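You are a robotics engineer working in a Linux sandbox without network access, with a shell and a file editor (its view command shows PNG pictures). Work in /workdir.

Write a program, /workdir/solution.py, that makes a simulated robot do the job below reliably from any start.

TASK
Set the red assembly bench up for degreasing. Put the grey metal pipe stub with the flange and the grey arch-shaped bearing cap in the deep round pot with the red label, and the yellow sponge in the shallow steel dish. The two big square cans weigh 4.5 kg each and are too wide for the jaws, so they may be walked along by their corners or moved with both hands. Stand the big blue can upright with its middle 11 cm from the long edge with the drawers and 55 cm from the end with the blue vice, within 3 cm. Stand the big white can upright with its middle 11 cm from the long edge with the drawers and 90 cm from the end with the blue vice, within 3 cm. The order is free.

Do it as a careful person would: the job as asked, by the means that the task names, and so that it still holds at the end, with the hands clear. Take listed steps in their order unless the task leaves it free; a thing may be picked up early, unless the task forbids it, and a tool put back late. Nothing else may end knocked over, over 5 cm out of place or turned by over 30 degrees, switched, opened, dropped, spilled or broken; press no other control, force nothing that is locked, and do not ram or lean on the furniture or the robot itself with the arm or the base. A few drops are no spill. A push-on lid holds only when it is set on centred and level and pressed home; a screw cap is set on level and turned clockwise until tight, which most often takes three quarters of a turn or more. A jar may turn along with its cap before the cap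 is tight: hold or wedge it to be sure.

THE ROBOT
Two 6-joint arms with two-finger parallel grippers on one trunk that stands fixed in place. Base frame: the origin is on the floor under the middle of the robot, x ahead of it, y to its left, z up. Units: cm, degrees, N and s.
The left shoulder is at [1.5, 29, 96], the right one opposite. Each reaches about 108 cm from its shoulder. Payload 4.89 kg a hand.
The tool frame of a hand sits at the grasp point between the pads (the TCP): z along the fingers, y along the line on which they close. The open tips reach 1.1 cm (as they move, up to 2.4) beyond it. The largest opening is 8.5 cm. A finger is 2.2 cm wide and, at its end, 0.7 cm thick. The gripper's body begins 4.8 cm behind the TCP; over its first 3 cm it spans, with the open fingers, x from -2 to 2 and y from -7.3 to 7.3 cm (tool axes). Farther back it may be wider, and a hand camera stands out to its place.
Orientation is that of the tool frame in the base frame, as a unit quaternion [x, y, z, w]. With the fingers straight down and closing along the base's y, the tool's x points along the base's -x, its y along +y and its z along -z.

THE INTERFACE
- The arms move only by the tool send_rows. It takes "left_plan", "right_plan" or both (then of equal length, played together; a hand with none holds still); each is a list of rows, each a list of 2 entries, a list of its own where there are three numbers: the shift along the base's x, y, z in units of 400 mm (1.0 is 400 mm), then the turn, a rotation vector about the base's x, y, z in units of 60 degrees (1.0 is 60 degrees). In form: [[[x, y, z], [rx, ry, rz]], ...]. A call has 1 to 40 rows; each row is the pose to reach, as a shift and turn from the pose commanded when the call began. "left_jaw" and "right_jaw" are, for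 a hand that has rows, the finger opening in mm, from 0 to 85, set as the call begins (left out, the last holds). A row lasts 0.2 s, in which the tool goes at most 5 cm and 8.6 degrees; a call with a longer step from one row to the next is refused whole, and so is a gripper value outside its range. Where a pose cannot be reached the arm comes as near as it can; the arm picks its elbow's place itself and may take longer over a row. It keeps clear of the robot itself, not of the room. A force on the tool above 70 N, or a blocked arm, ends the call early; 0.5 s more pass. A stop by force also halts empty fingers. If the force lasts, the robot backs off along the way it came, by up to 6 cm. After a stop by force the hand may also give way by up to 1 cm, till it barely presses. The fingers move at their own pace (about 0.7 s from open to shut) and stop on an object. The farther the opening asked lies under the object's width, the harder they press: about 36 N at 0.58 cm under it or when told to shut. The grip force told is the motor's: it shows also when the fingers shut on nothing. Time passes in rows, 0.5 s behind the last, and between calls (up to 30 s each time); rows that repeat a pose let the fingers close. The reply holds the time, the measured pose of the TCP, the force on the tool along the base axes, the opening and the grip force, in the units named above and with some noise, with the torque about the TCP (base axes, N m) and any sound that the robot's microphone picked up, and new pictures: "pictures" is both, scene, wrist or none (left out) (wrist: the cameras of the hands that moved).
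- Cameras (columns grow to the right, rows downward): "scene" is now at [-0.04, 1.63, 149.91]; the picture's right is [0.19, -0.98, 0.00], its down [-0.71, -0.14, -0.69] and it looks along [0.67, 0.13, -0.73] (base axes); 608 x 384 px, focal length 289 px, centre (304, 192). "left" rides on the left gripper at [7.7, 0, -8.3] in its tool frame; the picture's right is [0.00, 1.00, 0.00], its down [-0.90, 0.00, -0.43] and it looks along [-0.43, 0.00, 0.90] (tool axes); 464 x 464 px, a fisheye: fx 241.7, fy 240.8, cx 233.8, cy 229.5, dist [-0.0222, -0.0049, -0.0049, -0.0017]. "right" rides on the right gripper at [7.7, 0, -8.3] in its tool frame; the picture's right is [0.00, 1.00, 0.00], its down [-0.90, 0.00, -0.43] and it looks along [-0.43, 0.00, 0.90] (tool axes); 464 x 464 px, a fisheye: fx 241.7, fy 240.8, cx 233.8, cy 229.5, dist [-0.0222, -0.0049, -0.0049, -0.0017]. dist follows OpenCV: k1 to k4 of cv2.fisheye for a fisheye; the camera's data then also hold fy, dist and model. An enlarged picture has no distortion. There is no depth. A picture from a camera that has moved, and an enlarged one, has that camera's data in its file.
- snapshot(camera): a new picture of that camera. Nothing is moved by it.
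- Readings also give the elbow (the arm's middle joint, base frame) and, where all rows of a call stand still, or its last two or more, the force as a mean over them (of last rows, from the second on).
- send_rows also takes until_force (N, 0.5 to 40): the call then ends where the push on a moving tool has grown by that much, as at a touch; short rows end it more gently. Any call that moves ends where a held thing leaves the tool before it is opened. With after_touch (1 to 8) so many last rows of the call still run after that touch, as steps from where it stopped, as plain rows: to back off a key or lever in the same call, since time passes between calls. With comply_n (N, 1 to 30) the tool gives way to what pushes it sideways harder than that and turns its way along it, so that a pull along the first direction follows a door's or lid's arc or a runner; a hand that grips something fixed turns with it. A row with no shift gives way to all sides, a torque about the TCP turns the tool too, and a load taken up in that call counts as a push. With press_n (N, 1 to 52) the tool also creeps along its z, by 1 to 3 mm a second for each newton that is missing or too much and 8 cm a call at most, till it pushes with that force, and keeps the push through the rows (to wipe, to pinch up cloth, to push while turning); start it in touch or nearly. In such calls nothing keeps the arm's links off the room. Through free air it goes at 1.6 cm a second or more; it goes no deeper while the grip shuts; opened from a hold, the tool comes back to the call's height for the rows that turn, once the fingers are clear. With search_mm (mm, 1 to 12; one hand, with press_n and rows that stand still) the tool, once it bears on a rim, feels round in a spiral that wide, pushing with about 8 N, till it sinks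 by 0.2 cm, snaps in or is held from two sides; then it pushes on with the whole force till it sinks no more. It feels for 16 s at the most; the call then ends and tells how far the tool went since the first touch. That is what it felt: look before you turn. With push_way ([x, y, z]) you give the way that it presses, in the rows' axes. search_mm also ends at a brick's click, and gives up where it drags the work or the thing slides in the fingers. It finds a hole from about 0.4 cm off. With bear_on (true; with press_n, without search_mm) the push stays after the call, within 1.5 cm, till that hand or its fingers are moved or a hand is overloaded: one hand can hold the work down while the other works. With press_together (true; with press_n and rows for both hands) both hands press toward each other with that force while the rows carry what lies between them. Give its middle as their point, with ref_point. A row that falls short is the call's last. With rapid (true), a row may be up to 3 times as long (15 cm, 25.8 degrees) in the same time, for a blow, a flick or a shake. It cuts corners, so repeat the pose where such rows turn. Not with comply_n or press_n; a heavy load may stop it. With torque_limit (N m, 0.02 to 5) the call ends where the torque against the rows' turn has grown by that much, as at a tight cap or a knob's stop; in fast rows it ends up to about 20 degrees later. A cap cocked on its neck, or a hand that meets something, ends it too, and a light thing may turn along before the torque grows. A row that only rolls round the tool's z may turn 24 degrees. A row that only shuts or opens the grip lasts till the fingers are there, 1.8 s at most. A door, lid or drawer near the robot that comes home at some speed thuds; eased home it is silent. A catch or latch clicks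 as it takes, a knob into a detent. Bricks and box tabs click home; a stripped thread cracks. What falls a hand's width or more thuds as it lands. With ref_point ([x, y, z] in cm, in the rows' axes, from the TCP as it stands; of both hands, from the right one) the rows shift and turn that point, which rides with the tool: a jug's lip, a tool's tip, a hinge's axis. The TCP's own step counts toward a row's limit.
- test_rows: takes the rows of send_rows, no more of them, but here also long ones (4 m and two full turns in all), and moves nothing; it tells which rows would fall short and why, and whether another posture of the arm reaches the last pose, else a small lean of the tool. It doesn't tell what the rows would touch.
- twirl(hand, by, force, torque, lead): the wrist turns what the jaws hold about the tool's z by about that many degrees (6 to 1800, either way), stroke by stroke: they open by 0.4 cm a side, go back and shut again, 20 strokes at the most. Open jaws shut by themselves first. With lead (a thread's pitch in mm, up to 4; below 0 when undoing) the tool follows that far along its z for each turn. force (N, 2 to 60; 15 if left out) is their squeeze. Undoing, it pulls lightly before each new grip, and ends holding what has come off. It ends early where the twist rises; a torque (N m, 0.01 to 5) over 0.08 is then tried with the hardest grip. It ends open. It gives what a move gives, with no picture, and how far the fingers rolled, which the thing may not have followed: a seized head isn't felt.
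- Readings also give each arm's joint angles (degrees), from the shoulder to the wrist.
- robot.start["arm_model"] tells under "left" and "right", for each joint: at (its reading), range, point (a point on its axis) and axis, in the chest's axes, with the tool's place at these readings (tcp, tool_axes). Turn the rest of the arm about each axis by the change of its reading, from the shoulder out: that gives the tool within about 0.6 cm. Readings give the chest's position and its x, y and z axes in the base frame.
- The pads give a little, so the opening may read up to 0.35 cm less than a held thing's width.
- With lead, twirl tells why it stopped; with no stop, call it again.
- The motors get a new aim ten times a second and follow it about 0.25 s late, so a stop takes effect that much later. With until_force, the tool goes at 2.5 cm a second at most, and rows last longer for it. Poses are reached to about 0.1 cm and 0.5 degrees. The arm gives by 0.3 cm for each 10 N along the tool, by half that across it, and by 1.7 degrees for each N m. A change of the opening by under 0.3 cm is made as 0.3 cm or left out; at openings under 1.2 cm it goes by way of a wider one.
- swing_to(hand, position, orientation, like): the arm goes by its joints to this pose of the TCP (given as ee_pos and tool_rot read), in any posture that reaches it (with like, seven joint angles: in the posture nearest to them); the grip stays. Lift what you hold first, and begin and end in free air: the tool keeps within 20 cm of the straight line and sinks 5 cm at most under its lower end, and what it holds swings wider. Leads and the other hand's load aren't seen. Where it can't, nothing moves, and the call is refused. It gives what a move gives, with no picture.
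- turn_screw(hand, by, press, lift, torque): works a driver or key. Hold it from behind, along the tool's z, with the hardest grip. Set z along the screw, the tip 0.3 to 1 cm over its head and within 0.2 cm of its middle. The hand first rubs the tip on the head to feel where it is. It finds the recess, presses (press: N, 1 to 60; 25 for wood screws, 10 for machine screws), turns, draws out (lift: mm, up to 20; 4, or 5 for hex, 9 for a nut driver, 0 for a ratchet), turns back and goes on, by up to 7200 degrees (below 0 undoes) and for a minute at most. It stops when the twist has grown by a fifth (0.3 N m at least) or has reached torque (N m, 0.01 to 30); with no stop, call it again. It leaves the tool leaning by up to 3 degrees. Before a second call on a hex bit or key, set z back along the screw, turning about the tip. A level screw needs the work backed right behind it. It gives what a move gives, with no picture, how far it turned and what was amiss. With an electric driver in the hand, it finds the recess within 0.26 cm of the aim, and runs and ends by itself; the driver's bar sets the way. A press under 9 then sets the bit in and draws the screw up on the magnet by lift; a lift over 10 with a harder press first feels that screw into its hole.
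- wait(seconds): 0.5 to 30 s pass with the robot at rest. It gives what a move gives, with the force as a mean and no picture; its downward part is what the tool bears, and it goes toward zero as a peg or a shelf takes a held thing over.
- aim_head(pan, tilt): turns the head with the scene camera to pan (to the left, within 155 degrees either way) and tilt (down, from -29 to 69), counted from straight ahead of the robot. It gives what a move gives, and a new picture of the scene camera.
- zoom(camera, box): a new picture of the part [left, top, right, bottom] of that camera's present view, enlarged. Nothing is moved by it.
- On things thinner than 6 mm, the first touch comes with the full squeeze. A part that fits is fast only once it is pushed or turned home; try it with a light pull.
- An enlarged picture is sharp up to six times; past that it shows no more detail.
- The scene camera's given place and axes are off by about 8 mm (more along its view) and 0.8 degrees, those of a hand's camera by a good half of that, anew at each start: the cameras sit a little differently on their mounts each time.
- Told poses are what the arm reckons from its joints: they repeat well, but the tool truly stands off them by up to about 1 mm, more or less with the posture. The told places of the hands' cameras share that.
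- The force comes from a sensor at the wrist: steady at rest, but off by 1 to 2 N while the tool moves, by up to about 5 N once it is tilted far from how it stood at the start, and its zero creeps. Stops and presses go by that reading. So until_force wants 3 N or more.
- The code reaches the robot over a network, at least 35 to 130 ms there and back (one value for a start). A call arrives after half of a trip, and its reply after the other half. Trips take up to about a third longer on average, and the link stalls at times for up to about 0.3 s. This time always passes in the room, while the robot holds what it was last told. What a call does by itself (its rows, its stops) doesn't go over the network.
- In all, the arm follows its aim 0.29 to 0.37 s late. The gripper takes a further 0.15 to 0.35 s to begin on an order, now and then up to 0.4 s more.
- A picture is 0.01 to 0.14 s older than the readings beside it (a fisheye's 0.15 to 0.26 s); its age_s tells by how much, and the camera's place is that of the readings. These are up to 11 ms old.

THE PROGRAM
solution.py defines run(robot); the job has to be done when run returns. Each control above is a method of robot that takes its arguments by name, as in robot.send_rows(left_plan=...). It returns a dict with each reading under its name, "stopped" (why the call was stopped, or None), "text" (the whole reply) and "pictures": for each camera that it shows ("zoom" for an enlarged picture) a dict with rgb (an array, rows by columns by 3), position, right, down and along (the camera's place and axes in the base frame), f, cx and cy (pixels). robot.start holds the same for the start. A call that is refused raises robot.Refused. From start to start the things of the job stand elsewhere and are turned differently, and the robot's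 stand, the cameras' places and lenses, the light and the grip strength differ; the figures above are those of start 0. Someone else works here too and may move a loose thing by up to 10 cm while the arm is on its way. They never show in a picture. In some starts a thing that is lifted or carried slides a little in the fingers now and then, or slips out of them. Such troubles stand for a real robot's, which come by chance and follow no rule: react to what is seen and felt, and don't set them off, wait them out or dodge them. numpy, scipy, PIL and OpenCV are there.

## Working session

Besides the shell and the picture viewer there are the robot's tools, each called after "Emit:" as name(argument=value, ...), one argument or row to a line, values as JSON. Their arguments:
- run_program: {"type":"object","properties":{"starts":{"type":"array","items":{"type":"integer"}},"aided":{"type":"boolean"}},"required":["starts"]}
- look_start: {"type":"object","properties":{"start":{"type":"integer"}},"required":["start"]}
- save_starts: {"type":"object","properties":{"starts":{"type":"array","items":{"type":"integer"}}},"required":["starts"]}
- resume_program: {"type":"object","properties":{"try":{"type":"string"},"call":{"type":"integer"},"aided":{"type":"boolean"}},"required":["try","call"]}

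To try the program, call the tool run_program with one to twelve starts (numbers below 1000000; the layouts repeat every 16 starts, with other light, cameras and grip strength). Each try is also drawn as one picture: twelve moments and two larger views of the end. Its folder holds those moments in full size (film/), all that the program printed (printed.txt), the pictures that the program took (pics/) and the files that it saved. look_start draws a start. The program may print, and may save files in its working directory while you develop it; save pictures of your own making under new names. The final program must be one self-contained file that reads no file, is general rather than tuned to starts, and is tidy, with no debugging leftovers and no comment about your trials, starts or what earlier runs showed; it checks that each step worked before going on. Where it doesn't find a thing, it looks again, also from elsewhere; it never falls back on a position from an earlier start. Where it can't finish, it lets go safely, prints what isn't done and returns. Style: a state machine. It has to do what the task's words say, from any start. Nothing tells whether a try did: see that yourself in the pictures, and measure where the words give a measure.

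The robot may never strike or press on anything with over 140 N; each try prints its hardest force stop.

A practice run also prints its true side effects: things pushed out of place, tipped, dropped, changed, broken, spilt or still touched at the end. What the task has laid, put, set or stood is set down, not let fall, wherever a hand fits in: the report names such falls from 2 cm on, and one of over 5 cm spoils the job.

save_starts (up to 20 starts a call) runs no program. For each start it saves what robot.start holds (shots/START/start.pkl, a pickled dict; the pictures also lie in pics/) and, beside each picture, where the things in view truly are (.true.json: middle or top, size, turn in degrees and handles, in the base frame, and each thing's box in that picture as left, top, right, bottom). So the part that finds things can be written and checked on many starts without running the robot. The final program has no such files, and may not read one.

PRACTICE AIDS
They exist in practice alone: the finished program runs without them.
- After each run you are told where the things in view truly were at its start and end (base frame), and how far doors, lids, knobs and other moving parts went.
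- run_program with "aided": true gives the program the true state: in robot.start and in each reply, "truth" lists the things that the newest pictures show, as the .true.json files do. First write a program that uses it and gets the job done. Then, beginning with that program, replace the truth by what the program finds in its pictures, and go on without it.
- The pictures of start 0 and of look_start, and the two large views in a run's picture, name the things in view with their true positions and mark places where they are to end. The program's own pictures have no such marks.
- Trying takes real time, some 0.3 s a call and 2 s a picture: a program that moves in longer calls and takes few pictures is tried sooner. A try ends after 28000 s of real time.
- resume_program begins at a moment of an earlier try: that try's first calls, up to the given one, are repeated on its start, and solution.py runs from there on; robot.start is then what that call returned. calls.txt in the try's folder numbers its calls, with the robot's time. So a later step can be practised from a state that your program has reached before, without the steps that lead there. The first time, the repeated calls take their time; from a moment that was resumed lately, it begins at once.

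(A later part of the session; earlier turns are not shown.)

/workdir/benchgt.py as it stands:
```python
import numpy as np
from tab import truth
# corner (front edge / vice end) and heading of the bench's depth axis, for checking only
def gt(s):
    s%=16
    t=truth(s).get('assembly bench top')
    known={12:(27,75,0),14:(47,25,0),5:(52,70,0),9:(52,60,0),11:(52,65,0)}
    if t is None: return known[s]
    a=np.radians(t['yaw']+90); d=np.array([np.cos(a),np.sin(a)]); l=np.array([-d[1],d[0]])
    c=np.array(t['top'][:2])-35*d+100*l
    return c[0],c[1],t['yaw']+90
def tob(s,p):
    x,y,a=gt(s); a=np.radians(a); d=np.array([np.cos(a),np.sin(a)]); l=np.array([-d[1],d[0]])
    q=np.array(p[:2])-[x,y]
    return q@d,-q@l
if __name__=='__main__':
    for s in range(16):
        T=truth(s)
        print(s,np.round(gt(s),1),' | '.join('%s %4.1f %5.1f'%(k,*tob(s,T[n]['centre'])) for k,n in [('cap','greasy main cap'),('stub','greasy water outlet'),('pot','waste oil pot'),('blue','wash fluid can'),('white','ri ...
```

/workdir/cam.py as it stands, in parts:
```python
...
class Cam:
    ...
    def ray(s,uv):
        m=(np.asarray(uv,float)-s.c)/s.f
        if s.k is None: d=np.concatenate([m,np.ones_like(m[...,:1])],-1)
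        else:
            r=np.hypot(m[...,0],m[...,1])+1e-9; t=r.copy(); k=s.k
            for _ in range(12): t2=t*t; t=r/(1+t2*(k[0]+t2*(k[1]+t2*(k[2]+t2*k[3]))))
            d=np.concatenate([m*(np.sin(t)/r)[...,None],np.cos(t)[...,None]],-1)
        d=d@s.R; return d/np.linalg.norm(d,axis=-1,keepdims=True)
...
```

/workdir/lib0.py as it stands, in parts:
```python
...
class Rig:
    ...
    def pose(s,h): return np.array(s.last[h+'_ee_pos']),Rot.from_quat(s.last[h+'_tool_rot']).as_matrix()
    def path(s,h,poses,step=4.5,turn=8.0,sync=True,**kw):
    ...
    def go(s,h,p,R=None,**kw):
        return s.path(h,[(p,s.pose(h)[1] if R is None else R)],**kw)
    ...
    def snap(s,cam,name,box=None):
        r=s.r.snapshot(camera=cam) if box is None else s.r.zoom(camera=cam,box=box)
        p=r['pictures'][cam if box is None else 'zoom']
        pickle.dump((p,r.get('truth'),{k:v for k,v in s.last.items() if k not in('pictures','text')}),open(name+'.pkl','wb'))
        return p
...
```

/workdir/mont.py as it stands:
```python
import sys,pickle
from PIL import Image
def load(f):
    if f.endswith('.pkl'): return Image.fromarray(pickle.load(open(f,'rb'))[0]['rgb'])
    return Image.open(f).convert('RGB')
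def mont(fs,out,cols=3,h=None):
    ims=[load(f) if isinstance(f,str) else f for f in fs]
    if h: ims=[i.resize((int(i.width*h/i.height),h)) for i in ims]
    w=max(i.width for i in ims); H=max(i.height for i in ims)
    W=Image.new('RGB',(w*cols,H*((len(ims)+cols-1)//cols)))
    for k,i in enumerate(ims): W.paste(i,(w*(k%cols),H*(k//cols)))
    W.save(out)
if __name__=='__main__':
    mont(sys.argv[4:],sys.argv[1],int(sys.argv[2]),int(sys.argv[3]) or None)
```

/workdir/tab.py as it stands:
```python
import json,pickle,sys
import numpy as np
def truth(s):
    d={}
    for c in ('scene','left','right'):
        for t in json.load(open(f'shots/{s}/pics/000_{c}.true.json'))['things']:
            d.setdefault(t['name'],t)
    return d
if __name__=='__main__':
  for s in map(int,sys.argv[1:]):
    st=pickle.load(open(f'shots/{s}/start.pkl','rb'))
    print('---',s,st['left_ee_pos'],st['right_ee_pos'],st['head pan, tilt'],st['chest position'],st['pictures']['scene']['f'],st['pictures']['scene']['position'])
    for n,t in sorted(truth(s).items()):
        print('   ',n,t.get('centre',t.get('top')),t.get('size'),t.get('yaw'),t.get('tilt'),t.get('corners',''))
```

Emit:
run_program(
  starts=[0],
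  aided=true,
)

```text
start 0: the program ran to its end; ended at 203 s after 113 calls; force stops 0; side effects: none; picture: runs/007_start0/film.png
truly, at the start (base frame, cm): greasy water outlet middle [60.8, -14.2, 91.0], turned 91.0 degrees; waste oil pot middle [71.0, 49.0, 96.5], turned -169.0 degrees; greasy main cap middle [51.4, 22.4, 89.1], turned -18.0 degrees; sponge middle [79.3, -25.6, 89.6]; nut dish middle [65.8, -33.3, 89.2], turned 102.0 degrees; wash fluid can middle [68.4, 30.5, 99.7], turned -180.0 degrees; assembly bench top top [82.0, -25.0, 88.0], turned -90.0 degrees; rinse aid can middle [70.9, 1.5, 99.7], turned -180.0 degrees
truly, at the end (base frame, cm): greasy water outlet middle [60.8, -14.2, 91.0], turned 91.0 degrees; waste oil pot middle [71.0, 49.0, 96.5], turned -169.0 degrees; greasy main cap middle [51.4, 22.4, 89.1], turned -18.0 degrees; sponge middle [79.3, -25.6, 89.6]; nut dish middle [65.8, -33.3, 89.2], turned 102.0 degrees; wash fluid can middle [68.4, 30.5, 99.7], turned -180.0 degrees; assembly bench top top [82.0, -25.0, 88.0], turned -90.0 degrees; rinse aid can middle [58.2, 1.5, 99.7], turned 180.0 degrees; vacuum pump switch middle [86.8, 8.0, 93.3], turned to 0.0 degrees (shut 0.0, open 90.0); sprung blanking pad middle [97.0, 2.0, 111.9], slid to -0.0 (shut 0.0, open 0.9); blue vice screw middle [43.7, 63.5, 96.1], turned to 864.0 degrees (shut 0.0, open 5760.0)
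truly, parts that move: blue vice screw turns from 0 (shut) to 5760 (open) degrees: 864 at the start, 864 to 864 on the way, 864 at the end; blanking clamp lever turns from 0 (shut) to 90 (open) degrees: 0 at the start, 0 to 0 on the way, 0 at the end; vacuum tester clamp slides from 0 (shut) to 71 (open) mm: 0 at the start, 0 to 0 on the way, 0 at the end; heater setting dial turns from 0 (shut) to 120 (open) degrees: 0 at the start, 0 to 0 on the way, 0 at the end; sprung blanking pad slides from 0 (shut) to 9 (open) mm: -0 at the start, -0 to -0 on the way, -0 at the end; heater start key slides from 0 (shut) to 4 (open) mm: -0 at the start, -0 to -0 on the way, -0 at the end; packer lever turns from 0 (shut) to 80 (open) degrees: -0 at the start, -0 to -0 on the way, -0 at the end; bearing packer cone slides from 0 (shut) to 62 (open) mm: -0 at the start, -0 to -0 on the way, -0 at the end
86, -3.13, 111.9] F [-6.4, 1.5, -18.6] T [-0.8, -0.38, 0.06] w 3.88 35.9 None
     ([70.7, -1.8, 100.0], -165.0, 2, [88.0, 112.1])
flat 170.4 [65.74, -2.28, 111.53] F [8.3, -10.4, 6.5] T [0.03, -0.04, -0.41] w 3.88 35.4 None
     ([70.0, -1.3, 99.7], -166.0, 0, [88.0, 111.5])
  want [69.6 -0.8 88. ] 15
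tilt 172.5 [66.18, -0.16, 111.92] F [-4.3, -6.0, -19.3] T [0.32, 0.07, -0.33] w 3.88 36.2 None
     ([70.3, 0.3, 100.1], -166.0, 3, [88.0, 112.2])
  want [ 70.    0.2 100.5] [6.6210e+01 6.0000e-02 1.1324e+02]
turn 175.3 [63.93, 5.83, 111.97] F [-5.4, -2.3, -18.7] T [0.96, -0.13, 0.0] w 3.91 36.0 None
     ([67.7, 4.5, 100.0], 165.0, 2, [88.0, 112.1])
flat 177.4 [62.59, 4.8, 111.59] F [10.4, 11.8, 7.2] T [-0.12, -0.06, 0.37] w 3.88 35.7 None
     ([66.8, 3.8, 99.7], 167.0, 0, [88.0, 111.5])
  want [66.5  3.4 88. ] -15
tilt 179.5 [62.87, 1.84, 112.29] F [0.7, 2.7, -29.7] T [-0.21, -0.01, 0.44] w 3.88 35.6 None
     ([67.0, 1.7, 100.4], 166.0, 4, [88.0, 112.7])
  want [ 66.8   2.  100.7] [ 62.9    1.74 113.58]
turn 182.3 [61.13, -3.98, 113.35] F [-0.8, 0.9, -29.2] T [-0.7, -0.48, 0.17] w 3.88 35.4 None
     ([64.1, -2.2, 100.9], -165.0, 6, [88.0, 113.8])
flat 184.4 [59.2, -1.99, 111.96] F [-3.3, -6.0, -15.0] T [0.29, 0.03, 0.0] w 3.88 35.7 None
     ([63.4, -1.0, 99.7], -166.0, 0, [88.0, 111.5])
  want [63.4 -0.8 88. ] 15
tilt 186.4 [59.48, 0.64, 113.11] F [1.2, -5.4, -28.1] T [0.31, -0.01, -0.45] w 3.88 35.8 None
     ([63.3, 0.5, 100.7], -167.0, 5, [88.0, 113.3])
  want [ 63.5   0.6 100.6] [ 59.38   0.75 113.38]
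turn 189.2 [57.58, 6.72, 113.47] F [-3.6, -3.2, -22.0] T [0.25, -0.08, -0.29] w 3.88 35.7 None
     ([60.6, 4.9, 100.8], 164.0, 6, [88.0, 113.6])
flat 191.3 [55.95, 4.9, 112.12] F [-3.9, 7.2, -9.1] T [-0.06, 0.24, 0.21] w 3.88 35.5 None
     ([60.1, 3.8, 99.8], 165.0, 0, [88.0, 111.5])
  want [60.3  3.4 88. ] -15
tilt 193.4 [56.01, 1.2, 113.31] F [-0.7, 5.9, -24.2] T [-0.23, -0.07, 0.53] w 3.88 35.8 None
     ([60.1, 1.9, 100.9], 166.0, 8, [88.0, 113.7])
  want [ 60.3   1.6 100.7] [ 56.06   1.04 113.49]
turn 196.2 [54.9, -1.68, 113.38] F [-2.9, 3.5, -22.4] T [-0.48, -0.11, 0.3] w 3.88 35.6 None
     ([58.6, -0.1, 100.9], -179.0, 8, [88.0, 113.7])
flat 198.3 [53.93, 1.52, 112.17] F [-8.6, -3.8, -4.7] T [-0.57, 0.51, -0.25] w 3.88 35.5 None
     ([58.2, 1.5, 99.7], 180.0, 0, [88.0, 111.5])
  want [58.5  1.5 88. ] 0
end 202.4 [54.13, 1.47, 121.26] F [-0.2, 0.2, 0.7] T [-0.04, -0.01, 0.01] w 8.51 0.1 None
     ([58.2, 1.5, 99.7], 180.0, 0, [88.0, 111.5])
```

```bash
cd /workdir/runs/007_start0; grep -v STOP printed.txt | head -24 | cut -c1-170; python3 ../../mont.py /workdir/pics/a.png 3 0 h1.pkl h2.pkl t6.pkl
```

```text
cam extent 9.64 [0.4, -0.3, -0.5] [0.03, 0.06, 0.02]
cam z101 extent 4.07 [0.2, -0.5, 0.8] [0.08, 0.02, 0.01]
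cam z102.5 extent 3.98 [-0.1, -0.2, 0.0] [0.03, -0.03, 0.04]
back extent 5.25 [-0.5, -1.0, 0.1] [0.13, -0.1, 0.02]
back98 extent 5.26 [0.4, -0.6, 0.6] [0.09, 0.06, 0.02]
side0 extent 6.11 [-0.3, -0.5, 0.7] [0.08, -0.06, 0.02]
side35 extent 6.6 [-0.6, -0.2, 1.0] [0.02, -0.09, 0.01]
side50 extent 6.74 [0.0, -0.2, 1.7] [0.02, -0.01, 0.01]
side85 extent 7.36 [-0.1, -1.6, 0.8] [0.16, -0.01, 0.03]
tip0 112.9 [55.01, -25.96, 90.45] F [-0.4, 0.3, 1.6] T [-0.04, -0.06, 0.04] w 0.0 22.4 None
tip25 120.8 [54.96, -26.02, 90.46] F [-0.2, -0.2, 1.5] T [0.04, -0.05, 0.02] w 2.49 0.0 None
tip40 128.9 [54.99, -26.03, 90.31] F [-0.2, 0.2, 1.6] T [-0.02, -0.05, 0.01] w 4.01 0.1 None
tip60 137.3 [55.04, -26.0, 89.97] F [-0.6, -0.8, 1.0] T [0.12, -0.11, 0.03] w 6.0 0.0 None
tip85 146.2 [55.0, -25.99, 89.17] F [-0.6, 0.1, 1.6] T [0.0, -0.11, 0.01] w 8.47 0.2 None
{'name': 'rinse aid can', 'centre': [70.9, 1.5, 99.7], 'size': [17.0, 13.0, 23.5], 'yaw': -180.0, 'tilt': 0, 'foot_top_z': [88.0, 111.5]}
down 160.4 [66.6, 1.51, 111.24] F [0.5, -0.4, 1.2] T [0.04, 0.1, 0.04] w 7.09 0.1 None
shut 163.6 [66.57, 1.51, 111.47] F [0.1, -1.2, 5.9] T [0.26, 0.19, -0.03] w 3.84 36.0 None
tilt 165.6 [67.62, 0.06, 111.94] F [-6.2, 4.4, -16.8] T [-0.53, -0.14, 0.29] w 3.88 35.9 None
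     ([71.6, 0.5, 100.1], -179.0, 2, [88.0, 112.2])
  want [ 71.5   0.7 100.5] [ 67.83  -0.16 113.24]
turn 168.4 [66.86, -3.13, 111.9] F [-6.4, 1.5, -18.6] T [-0.8, -0.38, 0.06] w 3.88 35.9 None
     ([70.7, -1.8, 100.0], -165.0, 2, [88.0, 112.1])
flat 170.4 [65.74, -2.28, 111.53] F [8.3, -10.4, 6.5] T [0.03, -0.04, -0.41] w 3.88 35.4 None
     ([70.0, -1.3, 99.7], -166.0, 0, [88.0, 111.5])
```

View /workdir/pics/a.png

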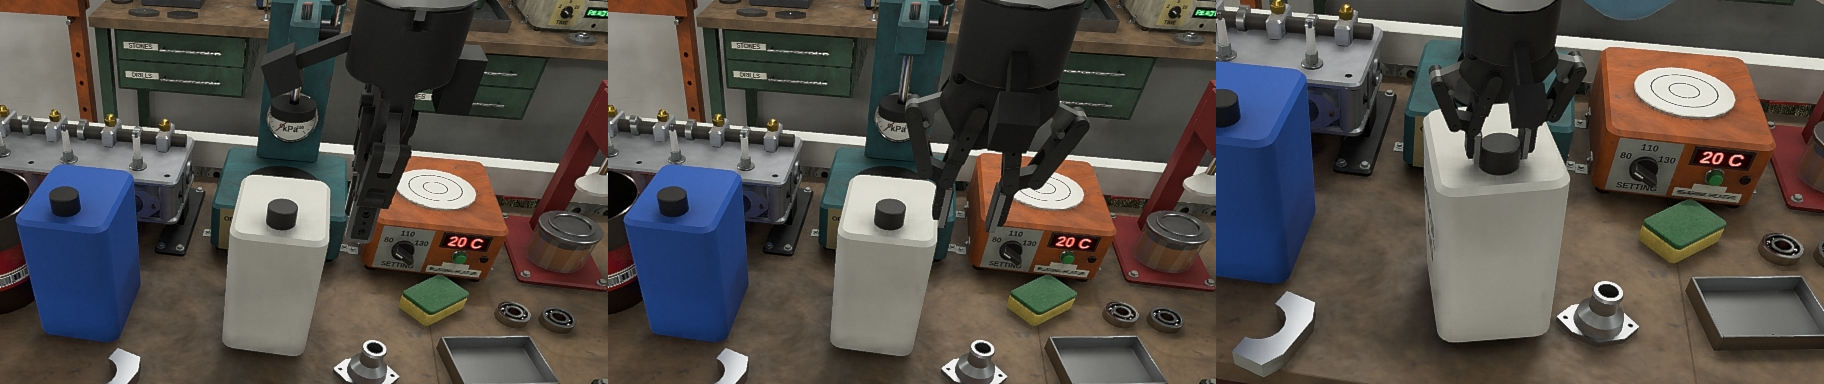

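```bash
mkdir -p /workdir/src; cd /workdir; cat > src/a_base.py <<'E'
import heapq
import itertools
from dataclasses import dataclass, replace

import cv2
import numpy as np
from scipy.optimize import least_squares, minimize
from scipy.spatial.transform import Rotation

# Units are cm, degrees and N; places are in the robot's base frame.
HANDS = ("left", "right")
UP = np.array([0.0, 0.0, 1.0])
TOP = 88.0                                   # height of the bench top


# ---------------------------------------------------------------- geometry

def turn(vector):
    """Rotation matrix of a rotation vector in degrees."""
    return cv2.Rodrigues(np.radians(np.asarray(vector, float)))[0]


def spin(angle):
    """Rotation about the vertical."""
    c, s = np.cos(np.radians(angle)), np.sin(np.radians(angle))
    return np.array([[c, -s, 0.0], [s, c, 0.0], [0.0, 0.0, 1.0]])


def turn_between(first, second):
    """Rotation vector, in degrees, that takes one orientation to another."""
    return Rotation.from_matrix(second @ first.T).as_rotvec(degrees=True)


def wrap(angle, period=360.0):
    return (angle + period / 2) % period - period / 2


def bearing(vector):
    return np.degrees(np.arctan2(vector[1], vector[0]))


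def length(vector):
    return float(np.linalg.norm(vector))


def pointing(yaw, pitch=0.0, roll=0.0):
    """Fingers down, camera behind them as seen along yaw; pitch swings the tips forward."""
    return spin(yaw) @ turn([roll, 0, 0]) @ turn([0, -pitch, 0]) @ np.diag([-1.0, 1.0, -1.0])


@dataclass(frozen=True)
class Pose:
    """A frame: its origin and its axes as columns."""
    p: np.ndarray
    R: np.ndarray

    @staticmethod
    def flat(x, y, yaw, z=TOP):
        return Pose(np.array([x, y, z], float), spin(yaw))

    @property
    def yaw(self):
        return bearing(self.R[:, 0])

    def __matmul__(self, other):
        return Pose(self.p + self.R @ other.p, self.R @ other.R)

    def inverse(self):
        return Pose(-self.R.T @ self.p, self.R.T)

    def place(self, points):
        return np.asarray(points, float) @ self.R.T + self.p

    def local(self, points):
        return (np.asarray(points, float) - self.p) @ self.R

    def shifted(self, shift):
        return Pose(self.p + shift, self.R)

    def raised(self, height):
        return self.shifted(height * UP)

    def turned(self, rotation):
        return Pose(self.p, rotation @ self.R)


def densify(poses, step=4.5, angle=8.0):
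    """The poses after the first, with others in between so that no step is too long."""
    out = []
    for a, b in zip(poses, poses[1:]):
        w = turn_between(a.R, b.R)
        n = int(max(1, np.ceil(length(b.p - a.p) / step), np.ceil(length(w) / angle)))
        out += [Pose(a.p + (b.p - a.p) * k / n, turn(w * k / n) @ a.R) for k in range(1, n + 1)]
    return out
E
cat > src/b_kin.py <<'E'


# ---------------------------------------------------------------- the arms' shape

UPPER_ARM, FOREARM, WRIST_OFFSET, WRIST_LINK, HAND_LENGTH = 42.5, 39.2, 13.3, 10.0, 24.2
SIDE = {"left": 1.0, "right": -1.0}
ARM_BASE = {hand: np.array([6.0, 42.0 * side, 96.0]) for hand, side in SIDE.items()}
MOST_ROLL = 170.0


def tip_reach(opening):
    """How far the finger tips stand beyond the TCP."""
    return float(np.interp(opening, [2.5, 4.0, 6.0, 7.0, 8.5], [2.45, 2.3, 1.97, 1.7, 1.17]))


class Posture:
    """Elbow-up inverse kinematics of one arm for a list of tool poses."""

    def __init__(self, hand, poses):
        self.p = np.array([pose.p for pose in poses])
        self.R = np.array([pose.R for pose in poses])
        side, base, z = SIDE[hand], ARM_BASE[hand], self.R[:, :, 2]
        wrist = self.p - HAND_LENGTH * z
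        rel = wrist - base
        radius = np.hypot(rel[:, 0], rel[:, 1])
        heading = np.arctan2(rel[:, 1], rel[:, 0]) + side * np.arcsin(
            np.minimum(1, WRIST_OFFSET / radius))
        out = np.stack([np.cos(heading), np.sin(heading), 0 * heading], 1)
        across = np.cross(UP, out)
        link = np.cross(z, across)
        upright = np.linalg.norm(link, axis=1)
        link /= upright[:, None] + 1e-9
        knuckle = wrist - WRIST_LINK * link
        r, h = ((knuckle - base) * out).sum(1), (knuckle - base)[:, 2]
        span = np.hypot(r, h)
        lift = np.arctan2(h, r) + np.arccos(np.clip(
            (span ** 2 + UPPER_ARM ** 2 - FOREARM ** 2) / (2 * span * UPPER_ARM), -1, 1))
        elbow = base + UPPER_ARM * (np.cos(lift)[:, None] * out + np.sin(lift)[:, None] * UP)
        x = self.R[:, :, 0]
        self.roll = np.degrees(np.arctan2((np.cross(link, x) * z).sum(1), -(link * x).sum(1)))
        self.slack = UPPER_ARM + FOREARM - span
        self.fits = ((self.slack > 1.0) & (span > 22) & (r > 2) & (radius > WRIST_OFFSET + 8)
                     & (upright > 0.4) & (np.abs(self.roll) < MOST_ROLL))
        inward = -side * WRIST_OFFSET * across
        self.links = [(base + inward, elbow + inward, 6.0, 7), (elbow + inward, elbow, 6.5, 3),
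                      (elbow, knuckle - inward, 4.5, 9),
                      (knuckle - 1.2 * inward, knuckle + 0.2 * inward, 4.6, 5),
                      (knuckle, wrist + 2.5 * link, 4.4, 4), (wrist - 2.5 * z, wrist + 4 * z, 4.4, 3)]

    def reachable(self):
        """Whether the arm can run through all the poses without passing a joint's end."""
        return bool(self.fits.all() and (np.abs(np.diff(self.roll)) < 90).all())

    def arm_balls(self):
        """Balls (x, y, z, radius) that fill the links, for each pose."""
        balls = []
        for a, b, radius, count in self.links:
            for t in np.linspace(0, 1, count):
                centre = a + (b - a) * t
                balls.append(np.column_stack([centre, np.full(len(centre), radius)]))
        return np.stack(balls, 1)

    def carried(self, balls):
        """Balls given in the tool frame, placed at each pose."""
        centres = np.einsum("nij,kj->nki", self.R, balls[:, :3]) + self.p[:, None]
        radii = np.broadcast_to(balls[:, 3:], centres.shape[:2] + (1,))
        return np.concatenate([centres, radii], 2)
E
cat src/a_base.py src/b_kin.py > /tmp/k.py; python3 - <<'E'
import sys; sys.path.insert(0,'/tmp')
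from k import *
import pickle
for s in (0,4):
    st=pickle.load(open(f'shots/{s}/start.pkl','rb'))
    for h in HANDS:
        P=Posture(h,[Pose(np.array(st[h+'_ee_pos']),Rotation.from_quat(st[h+'_tool_rot']).as_matrix())])
        print(P.links[1][1].round(1),st[h+'_elbow'],P.roll,st[h+'_joint angles'],P.slack)
from cam import Cam
from benchgt import gt
# crane hook
A=[];b=[]
for s,uv in [(0,(88,105)),(1,(678-608,143)),(3,(58,516-384)),(7,(695-608,952-768)),(13,(1262-1216,518-384))]:
    c=Cam(pickle.load(open(f'shots/{s}/start.pkl','rb'))['pictures']['scene']); x,y,a=gt(s); d=c.ray(uv); o=c.o-[x,y,0]; M=np.eye(3)-np.outer(d,d); A.append(M); b.append(M@o)
c=Cam(pickle.load(open(f'shots/14/start.pkl','rb'))['pictures']['scene']); x,y,a=gt(14); d=c.ray((15,990-768)); o=c.o-[x,y,0]; M=np.eye(3)-np.outer(d,d); A.append(M); b.append(M@o)
print('hook',np.linalg.lstsq(np.vstack(A),np.concatenate(b),rcond=None)[0])
E
python3 - <<'E'
from benchgt import gt
print({s:tuple(round(float(v),2) for v in gt(s)) for s in range(16)})
E
```

```text
[[ -2.5  44.9 137.5]] [-2.71, 44.29, 137.5] [19.08220631] [19.0, -12.2, 0.0, 71.1, 58.8, 90.0, 19.0] [15.18577153]
[[  1.4 -43.3 138.2]] [1.2, -42.6, 138.2] [-15.45775422] [15.3, -6.5, 0.0, 81.5, 75.2, 90.0, 15.3] [19.77506595]
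[[ 13.8  34.7 137.1]] [13.31, 34.19, 137.11] [42.81339242] [42.8, 14.5, 0.0, 51.4, 65.9, 90.0, 42.8] [8.07296434]
[[ -8.5 -35.3 135.4]] [-8.21, -34.6, 135.43] [24.74366937] [-24.9, -22.1, 0.0, 83.2, 61.1, 90.0, -24.9] [20.55928531]
hook [33.09930598 23.44676186 93.61782699]
{0: (47.0, 75.0, 0.0), 1: (52.0, 75.0, 0.0), 2: (52.0, 75.0, 0.0), 3: (57.0, 70.0, 0.0), 4: (82.76, 9.16, -45.0), 5: (52.0, 70.0, 0.0), 6: (89.76, 9.16, -45.0), 7: (52.0, 65.0, 0.0), 8: (57.0, 75.0, 0.0), 9: (52.0, 60.0, 0.0), 10: (52.0, 70.0, 0.0), 11: (52.0, 65.0, 0.0), 12: (27.0, 75.0, 0.0), 13: (47.0, 65.0, 0.0), 14: (47.0, 25.0, 0.0), 15: (57.0, 95.0, 0.0)}
```

```bash
cd /workdir; cat > exp.py <<'E'
GT={0: (47.0, 75.0, 0.0), 1: (52.0, 75.0, 0.0), 2: (52.0, 75.0, 0.0), 3: (57.0, 70.0, 0.0), 4: (82.76, 9.16, -45.0), 5: (52.0, 70.0, 0.0), 6: (89.76, 9.16, -45.0), 7: (52.0, 65.0, 0.0), 8: (57.0, 75.0, 0.0), 9: (52.0, 60.0, 0.0), 10: (52.0, 70.0, 0.0), 11: (52.0, 65.0, 0.0), 12: (27.0, 75.0, 0.0), 13: (47.0, 65.0, 0.0), 14: (47.0, 25.0, 0.0), 15: (57.0, 95.0, 0.0)}
POT=[71,78.1,78.5,86.9,83.4,82.4,82.3,75.9,83.2,83,81.4,66.5,58.2,77.4,75.1,87.5]
def run(robot):
    g=Rig(robot); T={t['name']:t for t in robot.start['truth']}
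    s=int(np.argmin(np.abs(np.array(POT)-T['waste oil pot']['centre'][0])))
    B=Pose.flat(*GT[s]); print('layout',s)
    park={h:Pose(np.array([22,52*SIDE[h],135.]),pointing(45*SIDE[h])) for h in HANDS}
    for h in HANDS: g.go(h,park[h].p,park[h].R)
    g.snap('scene','head0')
    c=B.place([20,-62,0]); pan=bearing(c); tilt=np.degrees(np.arctan2(62,np.hypot(*c[:2])))
    for k,d in enumerate((22,-22)):
        g.last=robot.aim_head(pan=pan+d,tilt=min(tilt+4,65))
        pickle.dump((g.last['pictures']['scene'],g.last['truth'],None),open(f'head{k+1}.pkl','wb'))
    for h in HANDS:
        n=0; todo=[]
        for v,dy in ((18,35),(46,-35),(74,35),(102,-35),(60,90*-SIDE[h])):
            c=B.place([8,-v,0])
            if length(c-ARM_BASE[h])>75: continue
            for pitch in (0,10,20):
                R=pointing(B.yaw+dy,pitch); P=Pose(c+[0,0,46]-R@[7.7,0,-8.3],R)
                if Posture(h,[P]).reachable(): todo.append(('sv%s%d'%(h,v),P)); break
        for nm,key in (('cap','greasy main cap'),('stub','greasy water outlet'),('pot','waste oil pot'),('blue','wash fluid can'),('white','rinse aid can'),('sponge','sponge'),('dish','nut dish')):
            if key not in T: continue
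            c=np.array(T[key]['centre'][:2]+[88.])
            if min(HANDS,key=lambda a:length(c-ARM_BASE[a]))!=h: continue
            for pitch,back in ((0,0),(0,5),(10,5),(20,5),(25,10)):
                R=pointing(B.yaw,pitch); P=Pose(c+[0,0,32 if nm in('blue','white') else 28]-B.R[:,0]*back,R)
                if Posture(h,[P]).reachable(): todo.append(('hv_'+nm,P)); break
        for nm,P in todo:
            g.go(h,P.p,P.R,step=4.9,turn=8.5); g.snap(h,nm)
        g.go(h,park[h].p,park[h].R)
E
cat lib0.py src/a_base.py src/b_kin.py exp.py > solution.py
```

```text
(no output)
```

Emit:
run_program(
  starts=[0,1,2,3,4,5,6,7],
  aided=true,
)

```text
start 0: the program ran to its end; ended at 52 s after 33 calls; force stops 0; side effects: none; picture: runs/008_start0/film.png
truly, at the start (base frame, cm): greasy water outlet middle [60.8, -14.2, 91.0], turned 91.0 degrees; waste oil pot middle [71.0, 49.0, 96.5], turned -169.0 degrees; greasy main cap middle [51.4, 22.4, 89.1], turned -18.0 degrees; sponge middle [79.3, -25.6, 89.6]; nut dish middle [65.8, -33.3, 89.2], turned 102.0 degrees; wash fluid can middle [68.4, 30.5, 99.7], turned -180.0 degrees; assembly bench top top [82.0, -25.0, 88.0], turned -90.0 degrees; rinse aid can middle [70.9, 1.5, 99.7], turned -180.0 degrees
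truly, at the end (base frame, cm): greasy water outlet middle [60.8, -14.2, 91.0], turned 91.0 degrees; waste oil pot middle [71.0, 49.0, 96.5], turned -169.0 degrees; greasy main cap middle [51.4, 22.4, 89.1], turned -18.0 degrees; sponge middle [79.3, -25.6, 89.6]; nut dish middle [65.8, -33.3, 89.2], turned 102.0 degrees; wash fluid can middle [68.4, 30.5, 99.7], turned -180.0 degrees; assembly bench top top [82.0, -25.0, 88.0], turned -90.0 degrees; rinse aid can middle [70.9, 1.5, 99.7], turned -180.0 degrees
truly, parts that move: blue vice jaw slides from 0 (shut) to 80 (open) mm: 12 at the start, 12 to 12 on the way, 12 at the end; blue vice screw turns from 0 (shut) to 5760 (open) degrees: 864 at the start, 864 to 864 on the way, 864 at the end; vacuum tester clamp slides from 0 (shut) to 71 (open) mm: 0 at the start, 0 to 0 on the way, 0 at the end; sprung blanking pad slides from 0 (shut) to 9 (open) mm: -0 at the start, -0 to -0 on the way, -0 at the end; blanking clamp lever turns from 0 (shut) to 90 (open) degrees: 0 at the start, 0 to 0 on the way, 0 at the end; vacuum pump switch turns from 0 (shut) to 90 (open) degrees: 0 at the start, 0 to 0 on the way, 0 at the end; heater setting dial turns from 0 (shut) to 120 (open) degrees: 0 at the start, 0 to 0 on the way, 0 at the end; torque zero key slides from 0 (shut) to 4 (open) mm: -0 at the start, -0 to -0 on the way, -0 at the end
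layout 0

start 1: the program ran to its end; ended at 52 s after 33 calls; force stops 0; side effects: none; picture: runs/008_start1/film.png
truly, at the start (base frame, cm): greasy water outlet middle [56.0, -3.6, 91.0], turned -13.0 degrees; waste oil pot middle [78.1, 49.4, 96.5], turned 69.0 degrees; greasy main cap middle [55.2, 14.2, 89.1], turned 74.0 degrees; sponge middle [85.7, -34.1, 89.6]; nut dish middle [59.8, -36.7, 89.2], turned -174.0 degrees; wash fluid can middle [78.2, 22.4, 99.7], turned -180.0 degrees; assembly bench top top [87.0, -25.0, 88.0], turned -90.0 degrees; rinse aid can middle [75.9, -11.1, 99.7], turned -180.0 degrees
truly, at the end (base frame, cm): greasy water outlet middle [56.0, -3.6, 91.0], turned -13.0 degrees; waste oil pot middle [78.1, 49.4, 96.5], turned 69.0 degrees; greasy main cap middle [55.2, 14.2, 89.1], turned 74.0 degrees; sponge middle [85.7, -34.1, 89.6]; nut dish middle [59.8, -36.7, 89.2], turned -174.0 degrees; wash fluid can middle [78.2, 22.4, 99.7], turned -180.0 degrees; assembly bench top top [87.0, -25.0, 88.0], turned -90.0 degrees; rinse aid can middle [75.9, -11.1, 99.7], turned -180.0 degrees
truly, parts that move: blue vice jaw slides from 0 (shut) to 80 (open) mm: 12 at the start, 12 to 12 on the way, 12 at the end; blue vice screw turns from 0 (shut) to 5760 (open) degrees: 864 at the start, 864 to 864 on the way, 864 at the end; vacuum tester clamp slides from 0 (shut) to 71 (open) mm: 0 at the start, 0 to 0 on the way, 0 at the end; vacuum pump switch turns from 0 (shut) to 90 (open) degrees: 0 at the start, 0 to 0 on the way, 0 at the end; sprung blanking pad slides from 0 (shut) to 9 (open) mm: -0 at the start, -0 to -0 on the way, -0 at the end; blanking clamp lever turns from 0 (shut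) to 90 (open) degrees: 0 at the start, 0 to 0 on the way, 0 at the end; packer lever turns from 0 (shut) to 80 (open) degrees: -0 at the start, -0 to -0 on the way, -0 at the end; heater start key slides from 0 (shut) to 4 (open) mm: -0 at the start, -0 to -0 on the way, -0 at the end
layout 1

start 2: the program ran to its end; ended at 57 s after 33 calls; force stops 0; side effects: none; picture: runs/008_start2/film.png
truly, at the start (base frame, cm): greasy water outlet middle [58.2, 10.5, 91.0], turned -37.0 degrees; waste oil pot middle [78.5, 49.7, 96.5], turned 106.0 degrees; greasy main cap middle [59.7, 26.8, 89.1], turned 146.0 degrees; sponge middle [63.5, -18.1, 89.6]; nut dish middle [84.0, -26.3, 89.2], turned -14.0 degrees; wash fluid can middle [78.2, 8.0, 99.7], turned -180.0 degrees; assembly bench top top [87.0, -25.0, 88.0], turned -90.0 degrees; rinse aid can middle [84.5, -7.0, 99.7], turned -180.0 degrees
truly, at the end (base frame, cm): greasy water outlet middle [58.2, 10.5, 91.0], turned -37.0 degrees; waste oil pot middle [78.5, 49.7, 96.5], turned 106.0 degrees; greasy main cap middle [59.7, 26.8, 89.1], turned 146.0 degrees; sponge middle [63.5, -18.1, 89.6]; nut dish middle [84.0, -26.3, 89.2], turned -14.0 degrees; wash fluid can middle [78.2, 8.0, 99.7], turned -180.0 degrees; assembly bench top top [87.0, -25.0, 88.0], turned -90.0 degrees; rinse aid can middle [84.5, -7.0, 99.7], turned -180.0 degrees
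truly, parts that move: blue vice jaw slides from 0 (shut) to 80 (open) mm: 12 at the start, 12 to 12 on the way, 12 at the end; blue vice screw turns from 0 (shut) to 5760 (open) degrees: 864 at the start, 864 to 864 on the way, 864 at the end; vacuum tester clamp slides from 0 (shut) to 71 (open) mm: 0 at the start, 0 to 0 on the way, 0 at the end; vacuum pump switch turns from 0 (shut) to 90 (open) degrees: 0 at the start, 0 to 0 on the way, 0 at the end; sprung blanking pad slides from 0 (shut) to 9 (open) mm: -0 at the start, -0 to -0 on the way, -0 at the end; blanking clamp lever turns from 0 (shut) to 90 (open) degrees: 0 at the start, 0 to 0 on the way, 0 at the end; bolts drawer slides from 0 (shut) to 459 (open) mm: 0 at the start, 0 to 0 on the way, 0 at the end; heater setting dial turns from 0 (shut) to 120 (open) degrees: 0 at the start, 0 to 0 on the way, 0 at the end
layout 2

start 3: the program ran to its end; ended at 52 s after 31 calls; force stops 0; side effects: none; picture: runs/008_start3/film.png
truly, at the start (base frame, cm): greasy water outlet middle [68.1, -1.8, 91.0], turned -167.0 degrees; waste oil pot middle [86.9, 62.5, 96.5], turned -4.0 degrees; greasy main cap middle [61.6, 25.8, 89.1], turned -71.0 degrees; sponge middle [74.4, -44.4, 89.6]; nut dish middle [62.6, -42.7, 89.2], turned 94.0 degrees; wash fluid can middle [79.0, 12.0, 99.7], turned -180.0 degrees; assembly bench top top [92.0, -30.0, 88.0], turned -90.0 degrees; rinse aid can middle [86.2, -3.2, 99.7], turned -180.0 degrees
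truly, at the end (base frame, cm): greasy water outlet middle [68.1, -1.8, 91.0], turned -167.0 degrees; waste oil pot middle [86.9, 62.5, 96.5], turned -4.0 degrees; greasy main cap middle [61.6, 25.8, 89.1], turned -71.0 degrees; sponge middle [74.4, -44.4, 89.6]; nut dish middle [62.6, -42.7, 89.2], turned 94.0 degrees; wash fluid can middle [79.0, 12.0, 99.7], turned -180.0 degrees; assembly bench top top [92.0, -30.0, 88.0], turned -90.0 degrees; rinse aid can middle [86.2, -3.2, 99.7], turned -180.0 degrees
truly, parts that move: blue vice jaw slides from 0 (shut) to 80 (open) mm: 12 at the start, 12 to 12 on the way, 12 at the end; blue vice screw turns from 0 (shut) to 5760 (open) degrees: 864 at the start, 864 to 864 on the way, 864 at the end; vacuum tester clamp slides from 0 (shut) to 71 (open) mm: 0 at the start, 0 to 0 on the way, 0 at the end; sprung blanking pad slides from 0 (shut) to 9 (open) mm: -0 at the start, -0 to -0 on the way, -0 at the end; vacuum pump switch turns from 0 (shut) to 90 (open) degrees: 0 at the start, 0 to 0 on the way, 0 at the end; blanking clamp lever turns from 0 (shut) to 90 (open) degrees: 0 at the start, 0 to 0 on the way, 0 at the end; bolts drawer slides from 0 (shut) to 459 (open) mm: 0 at the start, 0 to 0 on the way, 0 at the end; crane hook turns from -60 (shut) to 60 (open) degrees: 15 at the start, 15 to 15 on the way, 15 at the end
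layout 3

start 4: the program ran to its end; ended at 45 s after 29 calls; force stops 0; side effects: none; picture: runs/008_start4/film.png
truly, at the start (base frame, cm): greasy water outlet middle [31.8, -59.7, 91.0], turned -111.0 degrees; waste oil pot middle [83.4, -30.1, 96.5], turned 167.0 degrees; greasy main cap middle [49.0, -31.6, 89.1], turned -127.0 degrees; sponge middle [30.1, -90.0, 89.6]; nut dish middle [13.1, -76.0, 89.2], turned 97.0 degrees; wash fluid can middle [54.3, -49.1, 99.7], turned 135.0 degrees; assembly bench top top [36.8, -86.3, 88.0], turned -135.0 degrees; rinse aid can middle [43.8, -72.4, 99.7], turned 135.0 degrees
truly, at the end (base frame, cm): greasy water outlet middle [31.8, -59.7, 91.0], turned -111.0 degrees; waste oil pot middle [83.4, -30.1, 96.5], turned 167.0 degrees; greasy main cap middle [49.0, -31.6, 89.1], turned -127.0 degrees; sponge middle [30.1, -90.0, 89.6]; nut dish middle [13.1, -76.0, 89.2], turned 97.0 degrees; wash fluid can middle [54.3, -49.1, 99.7], turned 135.0 degrees; assembly bench top top [36.8, -86.3, 88.0], turned -135.0 degrees; rinse aid can middle [43.8, -72.4, 99.7], turned 135.0 degrees
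truly, parts that move: vacuum tester clamp slides from 0 (shut) to 71 (open) mm: 0 at the start, 0 to 0 on the way, 0 at the end; sprung blanking pad slides from 0 (shut) to 9 (open) mm: -0 at the start, -0 to -0 on the way, -0 at the end; vacuum pump switch turns from 0 (shut) to 90 (open) degrees: 0 at the start, 0 to 0 on the way, 0 at the end; blanking clamp lever turns from 0 (shut) to 90 (open) degrees: 0 at the start, 0 to 0 on the way, 0 at the end; torque zero key slides from 0 (shut) to 4 (open) mm: -0 at the start, -0 to -0 on the way, -0 at the end; heater start key slides from 0 (shut) to 4 (open) mm: -0 at the start, -0 to -0 on the way, -0 at the end; bearing packer cone slides from 0 (shut) to 62 (open) mm: -0 at the start, -0 to -0 on the way, -0 at the end; heater setting dial turns from 0 (shut) to 120 (open) degrees: 0 at the start, 0 to 0 on the way, 0 at the end
layout 4

start 5: the program ran to its end; ended at 50 s after 31 calls; force stops 0; side effects: none; picture: runs/008_start5/film.png
truly, at the start (base frame, cm): greasy water outlet middle [62.5, 20.1, 91.0], turned 64.0 degrees; waste oil pot middle [82.4, 36.9, 96.5], turned -79.0 degrees; greasy main cap middle [64.8, 48.5, 89.1], turned -36.0 degrees; sponge middle [71.8, -37.6, 89.6]; nut dish middle [58.6, -39.9, 89.2], turned 77.0 degrees; wash fluid can middle [75.5, -1.4, 99.7], turned -180.0 degrees; rinse aid can middle [76.6, -21.3, 99.7], turned -180.0 degrees
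truly, at the end (base frame, cm): greasy water outlet middle [62.5, 20.1, 91.0], turned 64.0 degrees; waste oil pot middle [82.4, 36.9, 96.5], turned -79.0 degrees; greasy main cap middle [64.8, 48.5, 89.1], turned -36.0 degrees; sponge middle [71.8, -37.6, 89.6]; nut dish middle [58.6, -39.9, 89.2], turned 77.0 degrees; wash fluid can middle [75.5, -1.4, 99.7], turned -180.0 degrees; assembly bench top top [87.0, -30.0, 88.0], turned -90.0 degrees; rinse aid can middle [76.6, -21.3, 99.7], turned -180.0 degrees
truly, parts that move: blue vice jaw slides from 0 (shut) to 80 (open) mm: 12 at the start, 12 to 12 on the way, 12 at the end; blue vice screw turns from 0 (shut) to 5760 (open) degrees: 864 at the start, 864 to 864 on the way, 864 at the end; vacuum tester clamp slides from 0 (shut) to 71 (open) mm: 0 at the start, 0 to 0 on the way, 0 at the end; sprung blanking pad slides from 0 (shut) to 9 (open) mm: -0 at the start, -0 to -0 on the way, -0 at the end; vacuum pump switch turns from 0 (shut) to 90 (open) degrees: 0 at the start, 0 to 0 on the way, 0 at the end; blanking clamp lever turns from 0 (shut) to 90 (open) degrees: 0 at the start, 0 to 0 on the way, 0 at the end; bolts drawer slides from 0 (shut) to 459 (open) mm: 0 at the start, 0 to 0 on the way, 0 at the end; packer lever turns from 0 (shut) to 80 (open) degrees: -0 at the start, -0 to -0 on the way, -0 at the end
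layout 5

start 6: the program ran to its end; ended at 43 s after 29 calls; force stops 0; side effects: none; picture: runs/008_start6/film.png
truly, at the start (base frame, cm): greasy water outlet middle [40.9, -49.1, 91.0], turned -6.0 degrees; waste oil pot middle [82.3, -17.7, 96.5], turned -57.0 degrees; greasy main cap middle [57.0, -30.7, 89.1], turned -92.0 degrees; sponge middle [44.0, -84.5, 89.6]; nut dish middle [22.5, -76.6, 89.2], turned -100.0 degrees; wash fluid can middle [61.0, -57.9, 99.7], turned 135.0 degrees; assembly bench top top [43.8, -86.3, 88.0], turned -135.0 degrees; rinse aid can middle [53.2, -71.4, 99.7], turned 135.0 degrees
truly, at the end (base frame, cm): greasy water outlet middle [40.9, -49.1, 91.0], turned -6.0 degrees; waste oil pot middle [82.3, -17.7, 96.5], turned -57.0 degrees; greasy main cap middle [57.0, -30.7, 89.1], turned -92.0 degrees; sponge middle [44.0, -84.5, 89.6]; nut dish middle [22.5, -76.6, 89.2], turned -100.0 degrees; wash fluid can middle [61.0, -57.9, 99.7], turned 135.0 degrees; assembly bench top top [43.8, -86.3, 88.0], turned -135.0 degrees; rinse aid can middle [53.2, -71.4, 99.7], turned 135.0 degrees
truly, parts that move: vacuum tester clamp slides from 0 (shut) to 71 (open) mm: 0 at the start, 0 to 0 on the way, 0 at the end; sprung blanking pad slides from 0 (shut) to 9 (open) mm: -0 at the start, -0 to -0 on the way, -0 at the end; blanking clamp lever turns from 0 (shut) to 90 (open) degrees: 0 at the start, 0 to 0 on the way, 0 at the end; torque zero key slides from 0 (shut) to 4 (open) mm: -0 at the start, -0 to -0 on the way, -0 at the end; heater start key slides from 0 (shut) to 4 (open) mm: -0 at the start, -0 to -0 on the way, -0 at the end; heater setting dial turns from 0 (shut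) to 120 (open) degrees: 0 at the start, 0 to 0 on the way, 0 at the end; bearing packer cone slides from 0 (shut) to 62 (open) mm: -0 at the start, -0 to -0 on the way, -0 at the end; packer lever turns from 0 (shut) to 80 (open) degrees: -0 at the start, -0 to -0 on the way, -0 at the end
layout 6

start 7: the program ran to its end; ended at 45 s after 31 calls; force stops 0; side effects: none; picture: runs/008_start7/film.png
truly, at the start (base frame, cm): greasy water outlet middle [59.9, -28.1, 91.0], turned -129.0 degrees; waste oil pot middle [75.9, 40.9, 96.5], turned 79.0 degrees; greasy main cap middle [60.1, 20.9, 89.1], turned 176.0 degrees; sponge middle [72.9, -52.5, 89.6]; nut dish middle [63.0, -41.5, 89.2], turned -180.0 degrees; wash fluid can middle [68.8, -1.5, 99.7], turned -180.0 degrees; assembly bench top top [87.0, -35.0, 88.0], turned -90.0 degrees; rinse aid can middle [76.7, -18.5, 99.7], turned -180.0 degrees
truly, at the end (base frame, cm): greasy water outlet middle [59.9, -28.1, 91.0], turned -129.0 degrees; waste oil pot middle [75.9, 40.9, 96.5], turned 79.0 degrees; greasy main cap middle [60.1, 20.9, 89.1], turned 176.0 degrees; sponge middle [72.9, -52.5, 89.6]; nut dish middle [63.0, -41.5, 89.2], turned -180.0 degrees; wash fluid can middle [68.8, -1.5, 99.7], turned -180.0 degrees; assembly bench top top [87.0, -35.0, 88.0], turned -90.0 degrees; rinse aid can middle [76.7, -18.5, 99.7], turned -180.0 degrees
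truly, parts that move: blue vice jaw slides from 0 (shut) to 80 (open) mm: 12 at the start, 12 to 12 on the way, 12 at the end; blue vice screw turns from 0 (shut) to 5760 (open) degrees: 864 at the start, 864 to 864 on the way, 864 at the end; vacuum tester clamp slides from 0 (shut) to 71 (open) mm: 0 at the start, 0 to 0 on the way, 0 at the end; sprung blanking pad slides from 0 (shut) to 9 (open) mm: -0 at the start, -0 to -0 on the way, -0 at the end; vacuum pump switch turns from 0 (shut) to 90 (open) degrees: 0 at the start, 0 to 0 on the way, 0 at the end; blanking clamp lever turns from 0 (shut) to 90 (open) degrees: 0 at the start, 0 to 0 on the way, 0 at the end; bolts drawer slides from 0 (shut) to 459 (open) mm: 0 at the start, 0 to 0 on the way, 0 at the end; torque zero key slides from 0 (shut) to 4 (open) mm: -0 at the start, -0 to -0 on the way, -0 at the end
layout 7
```

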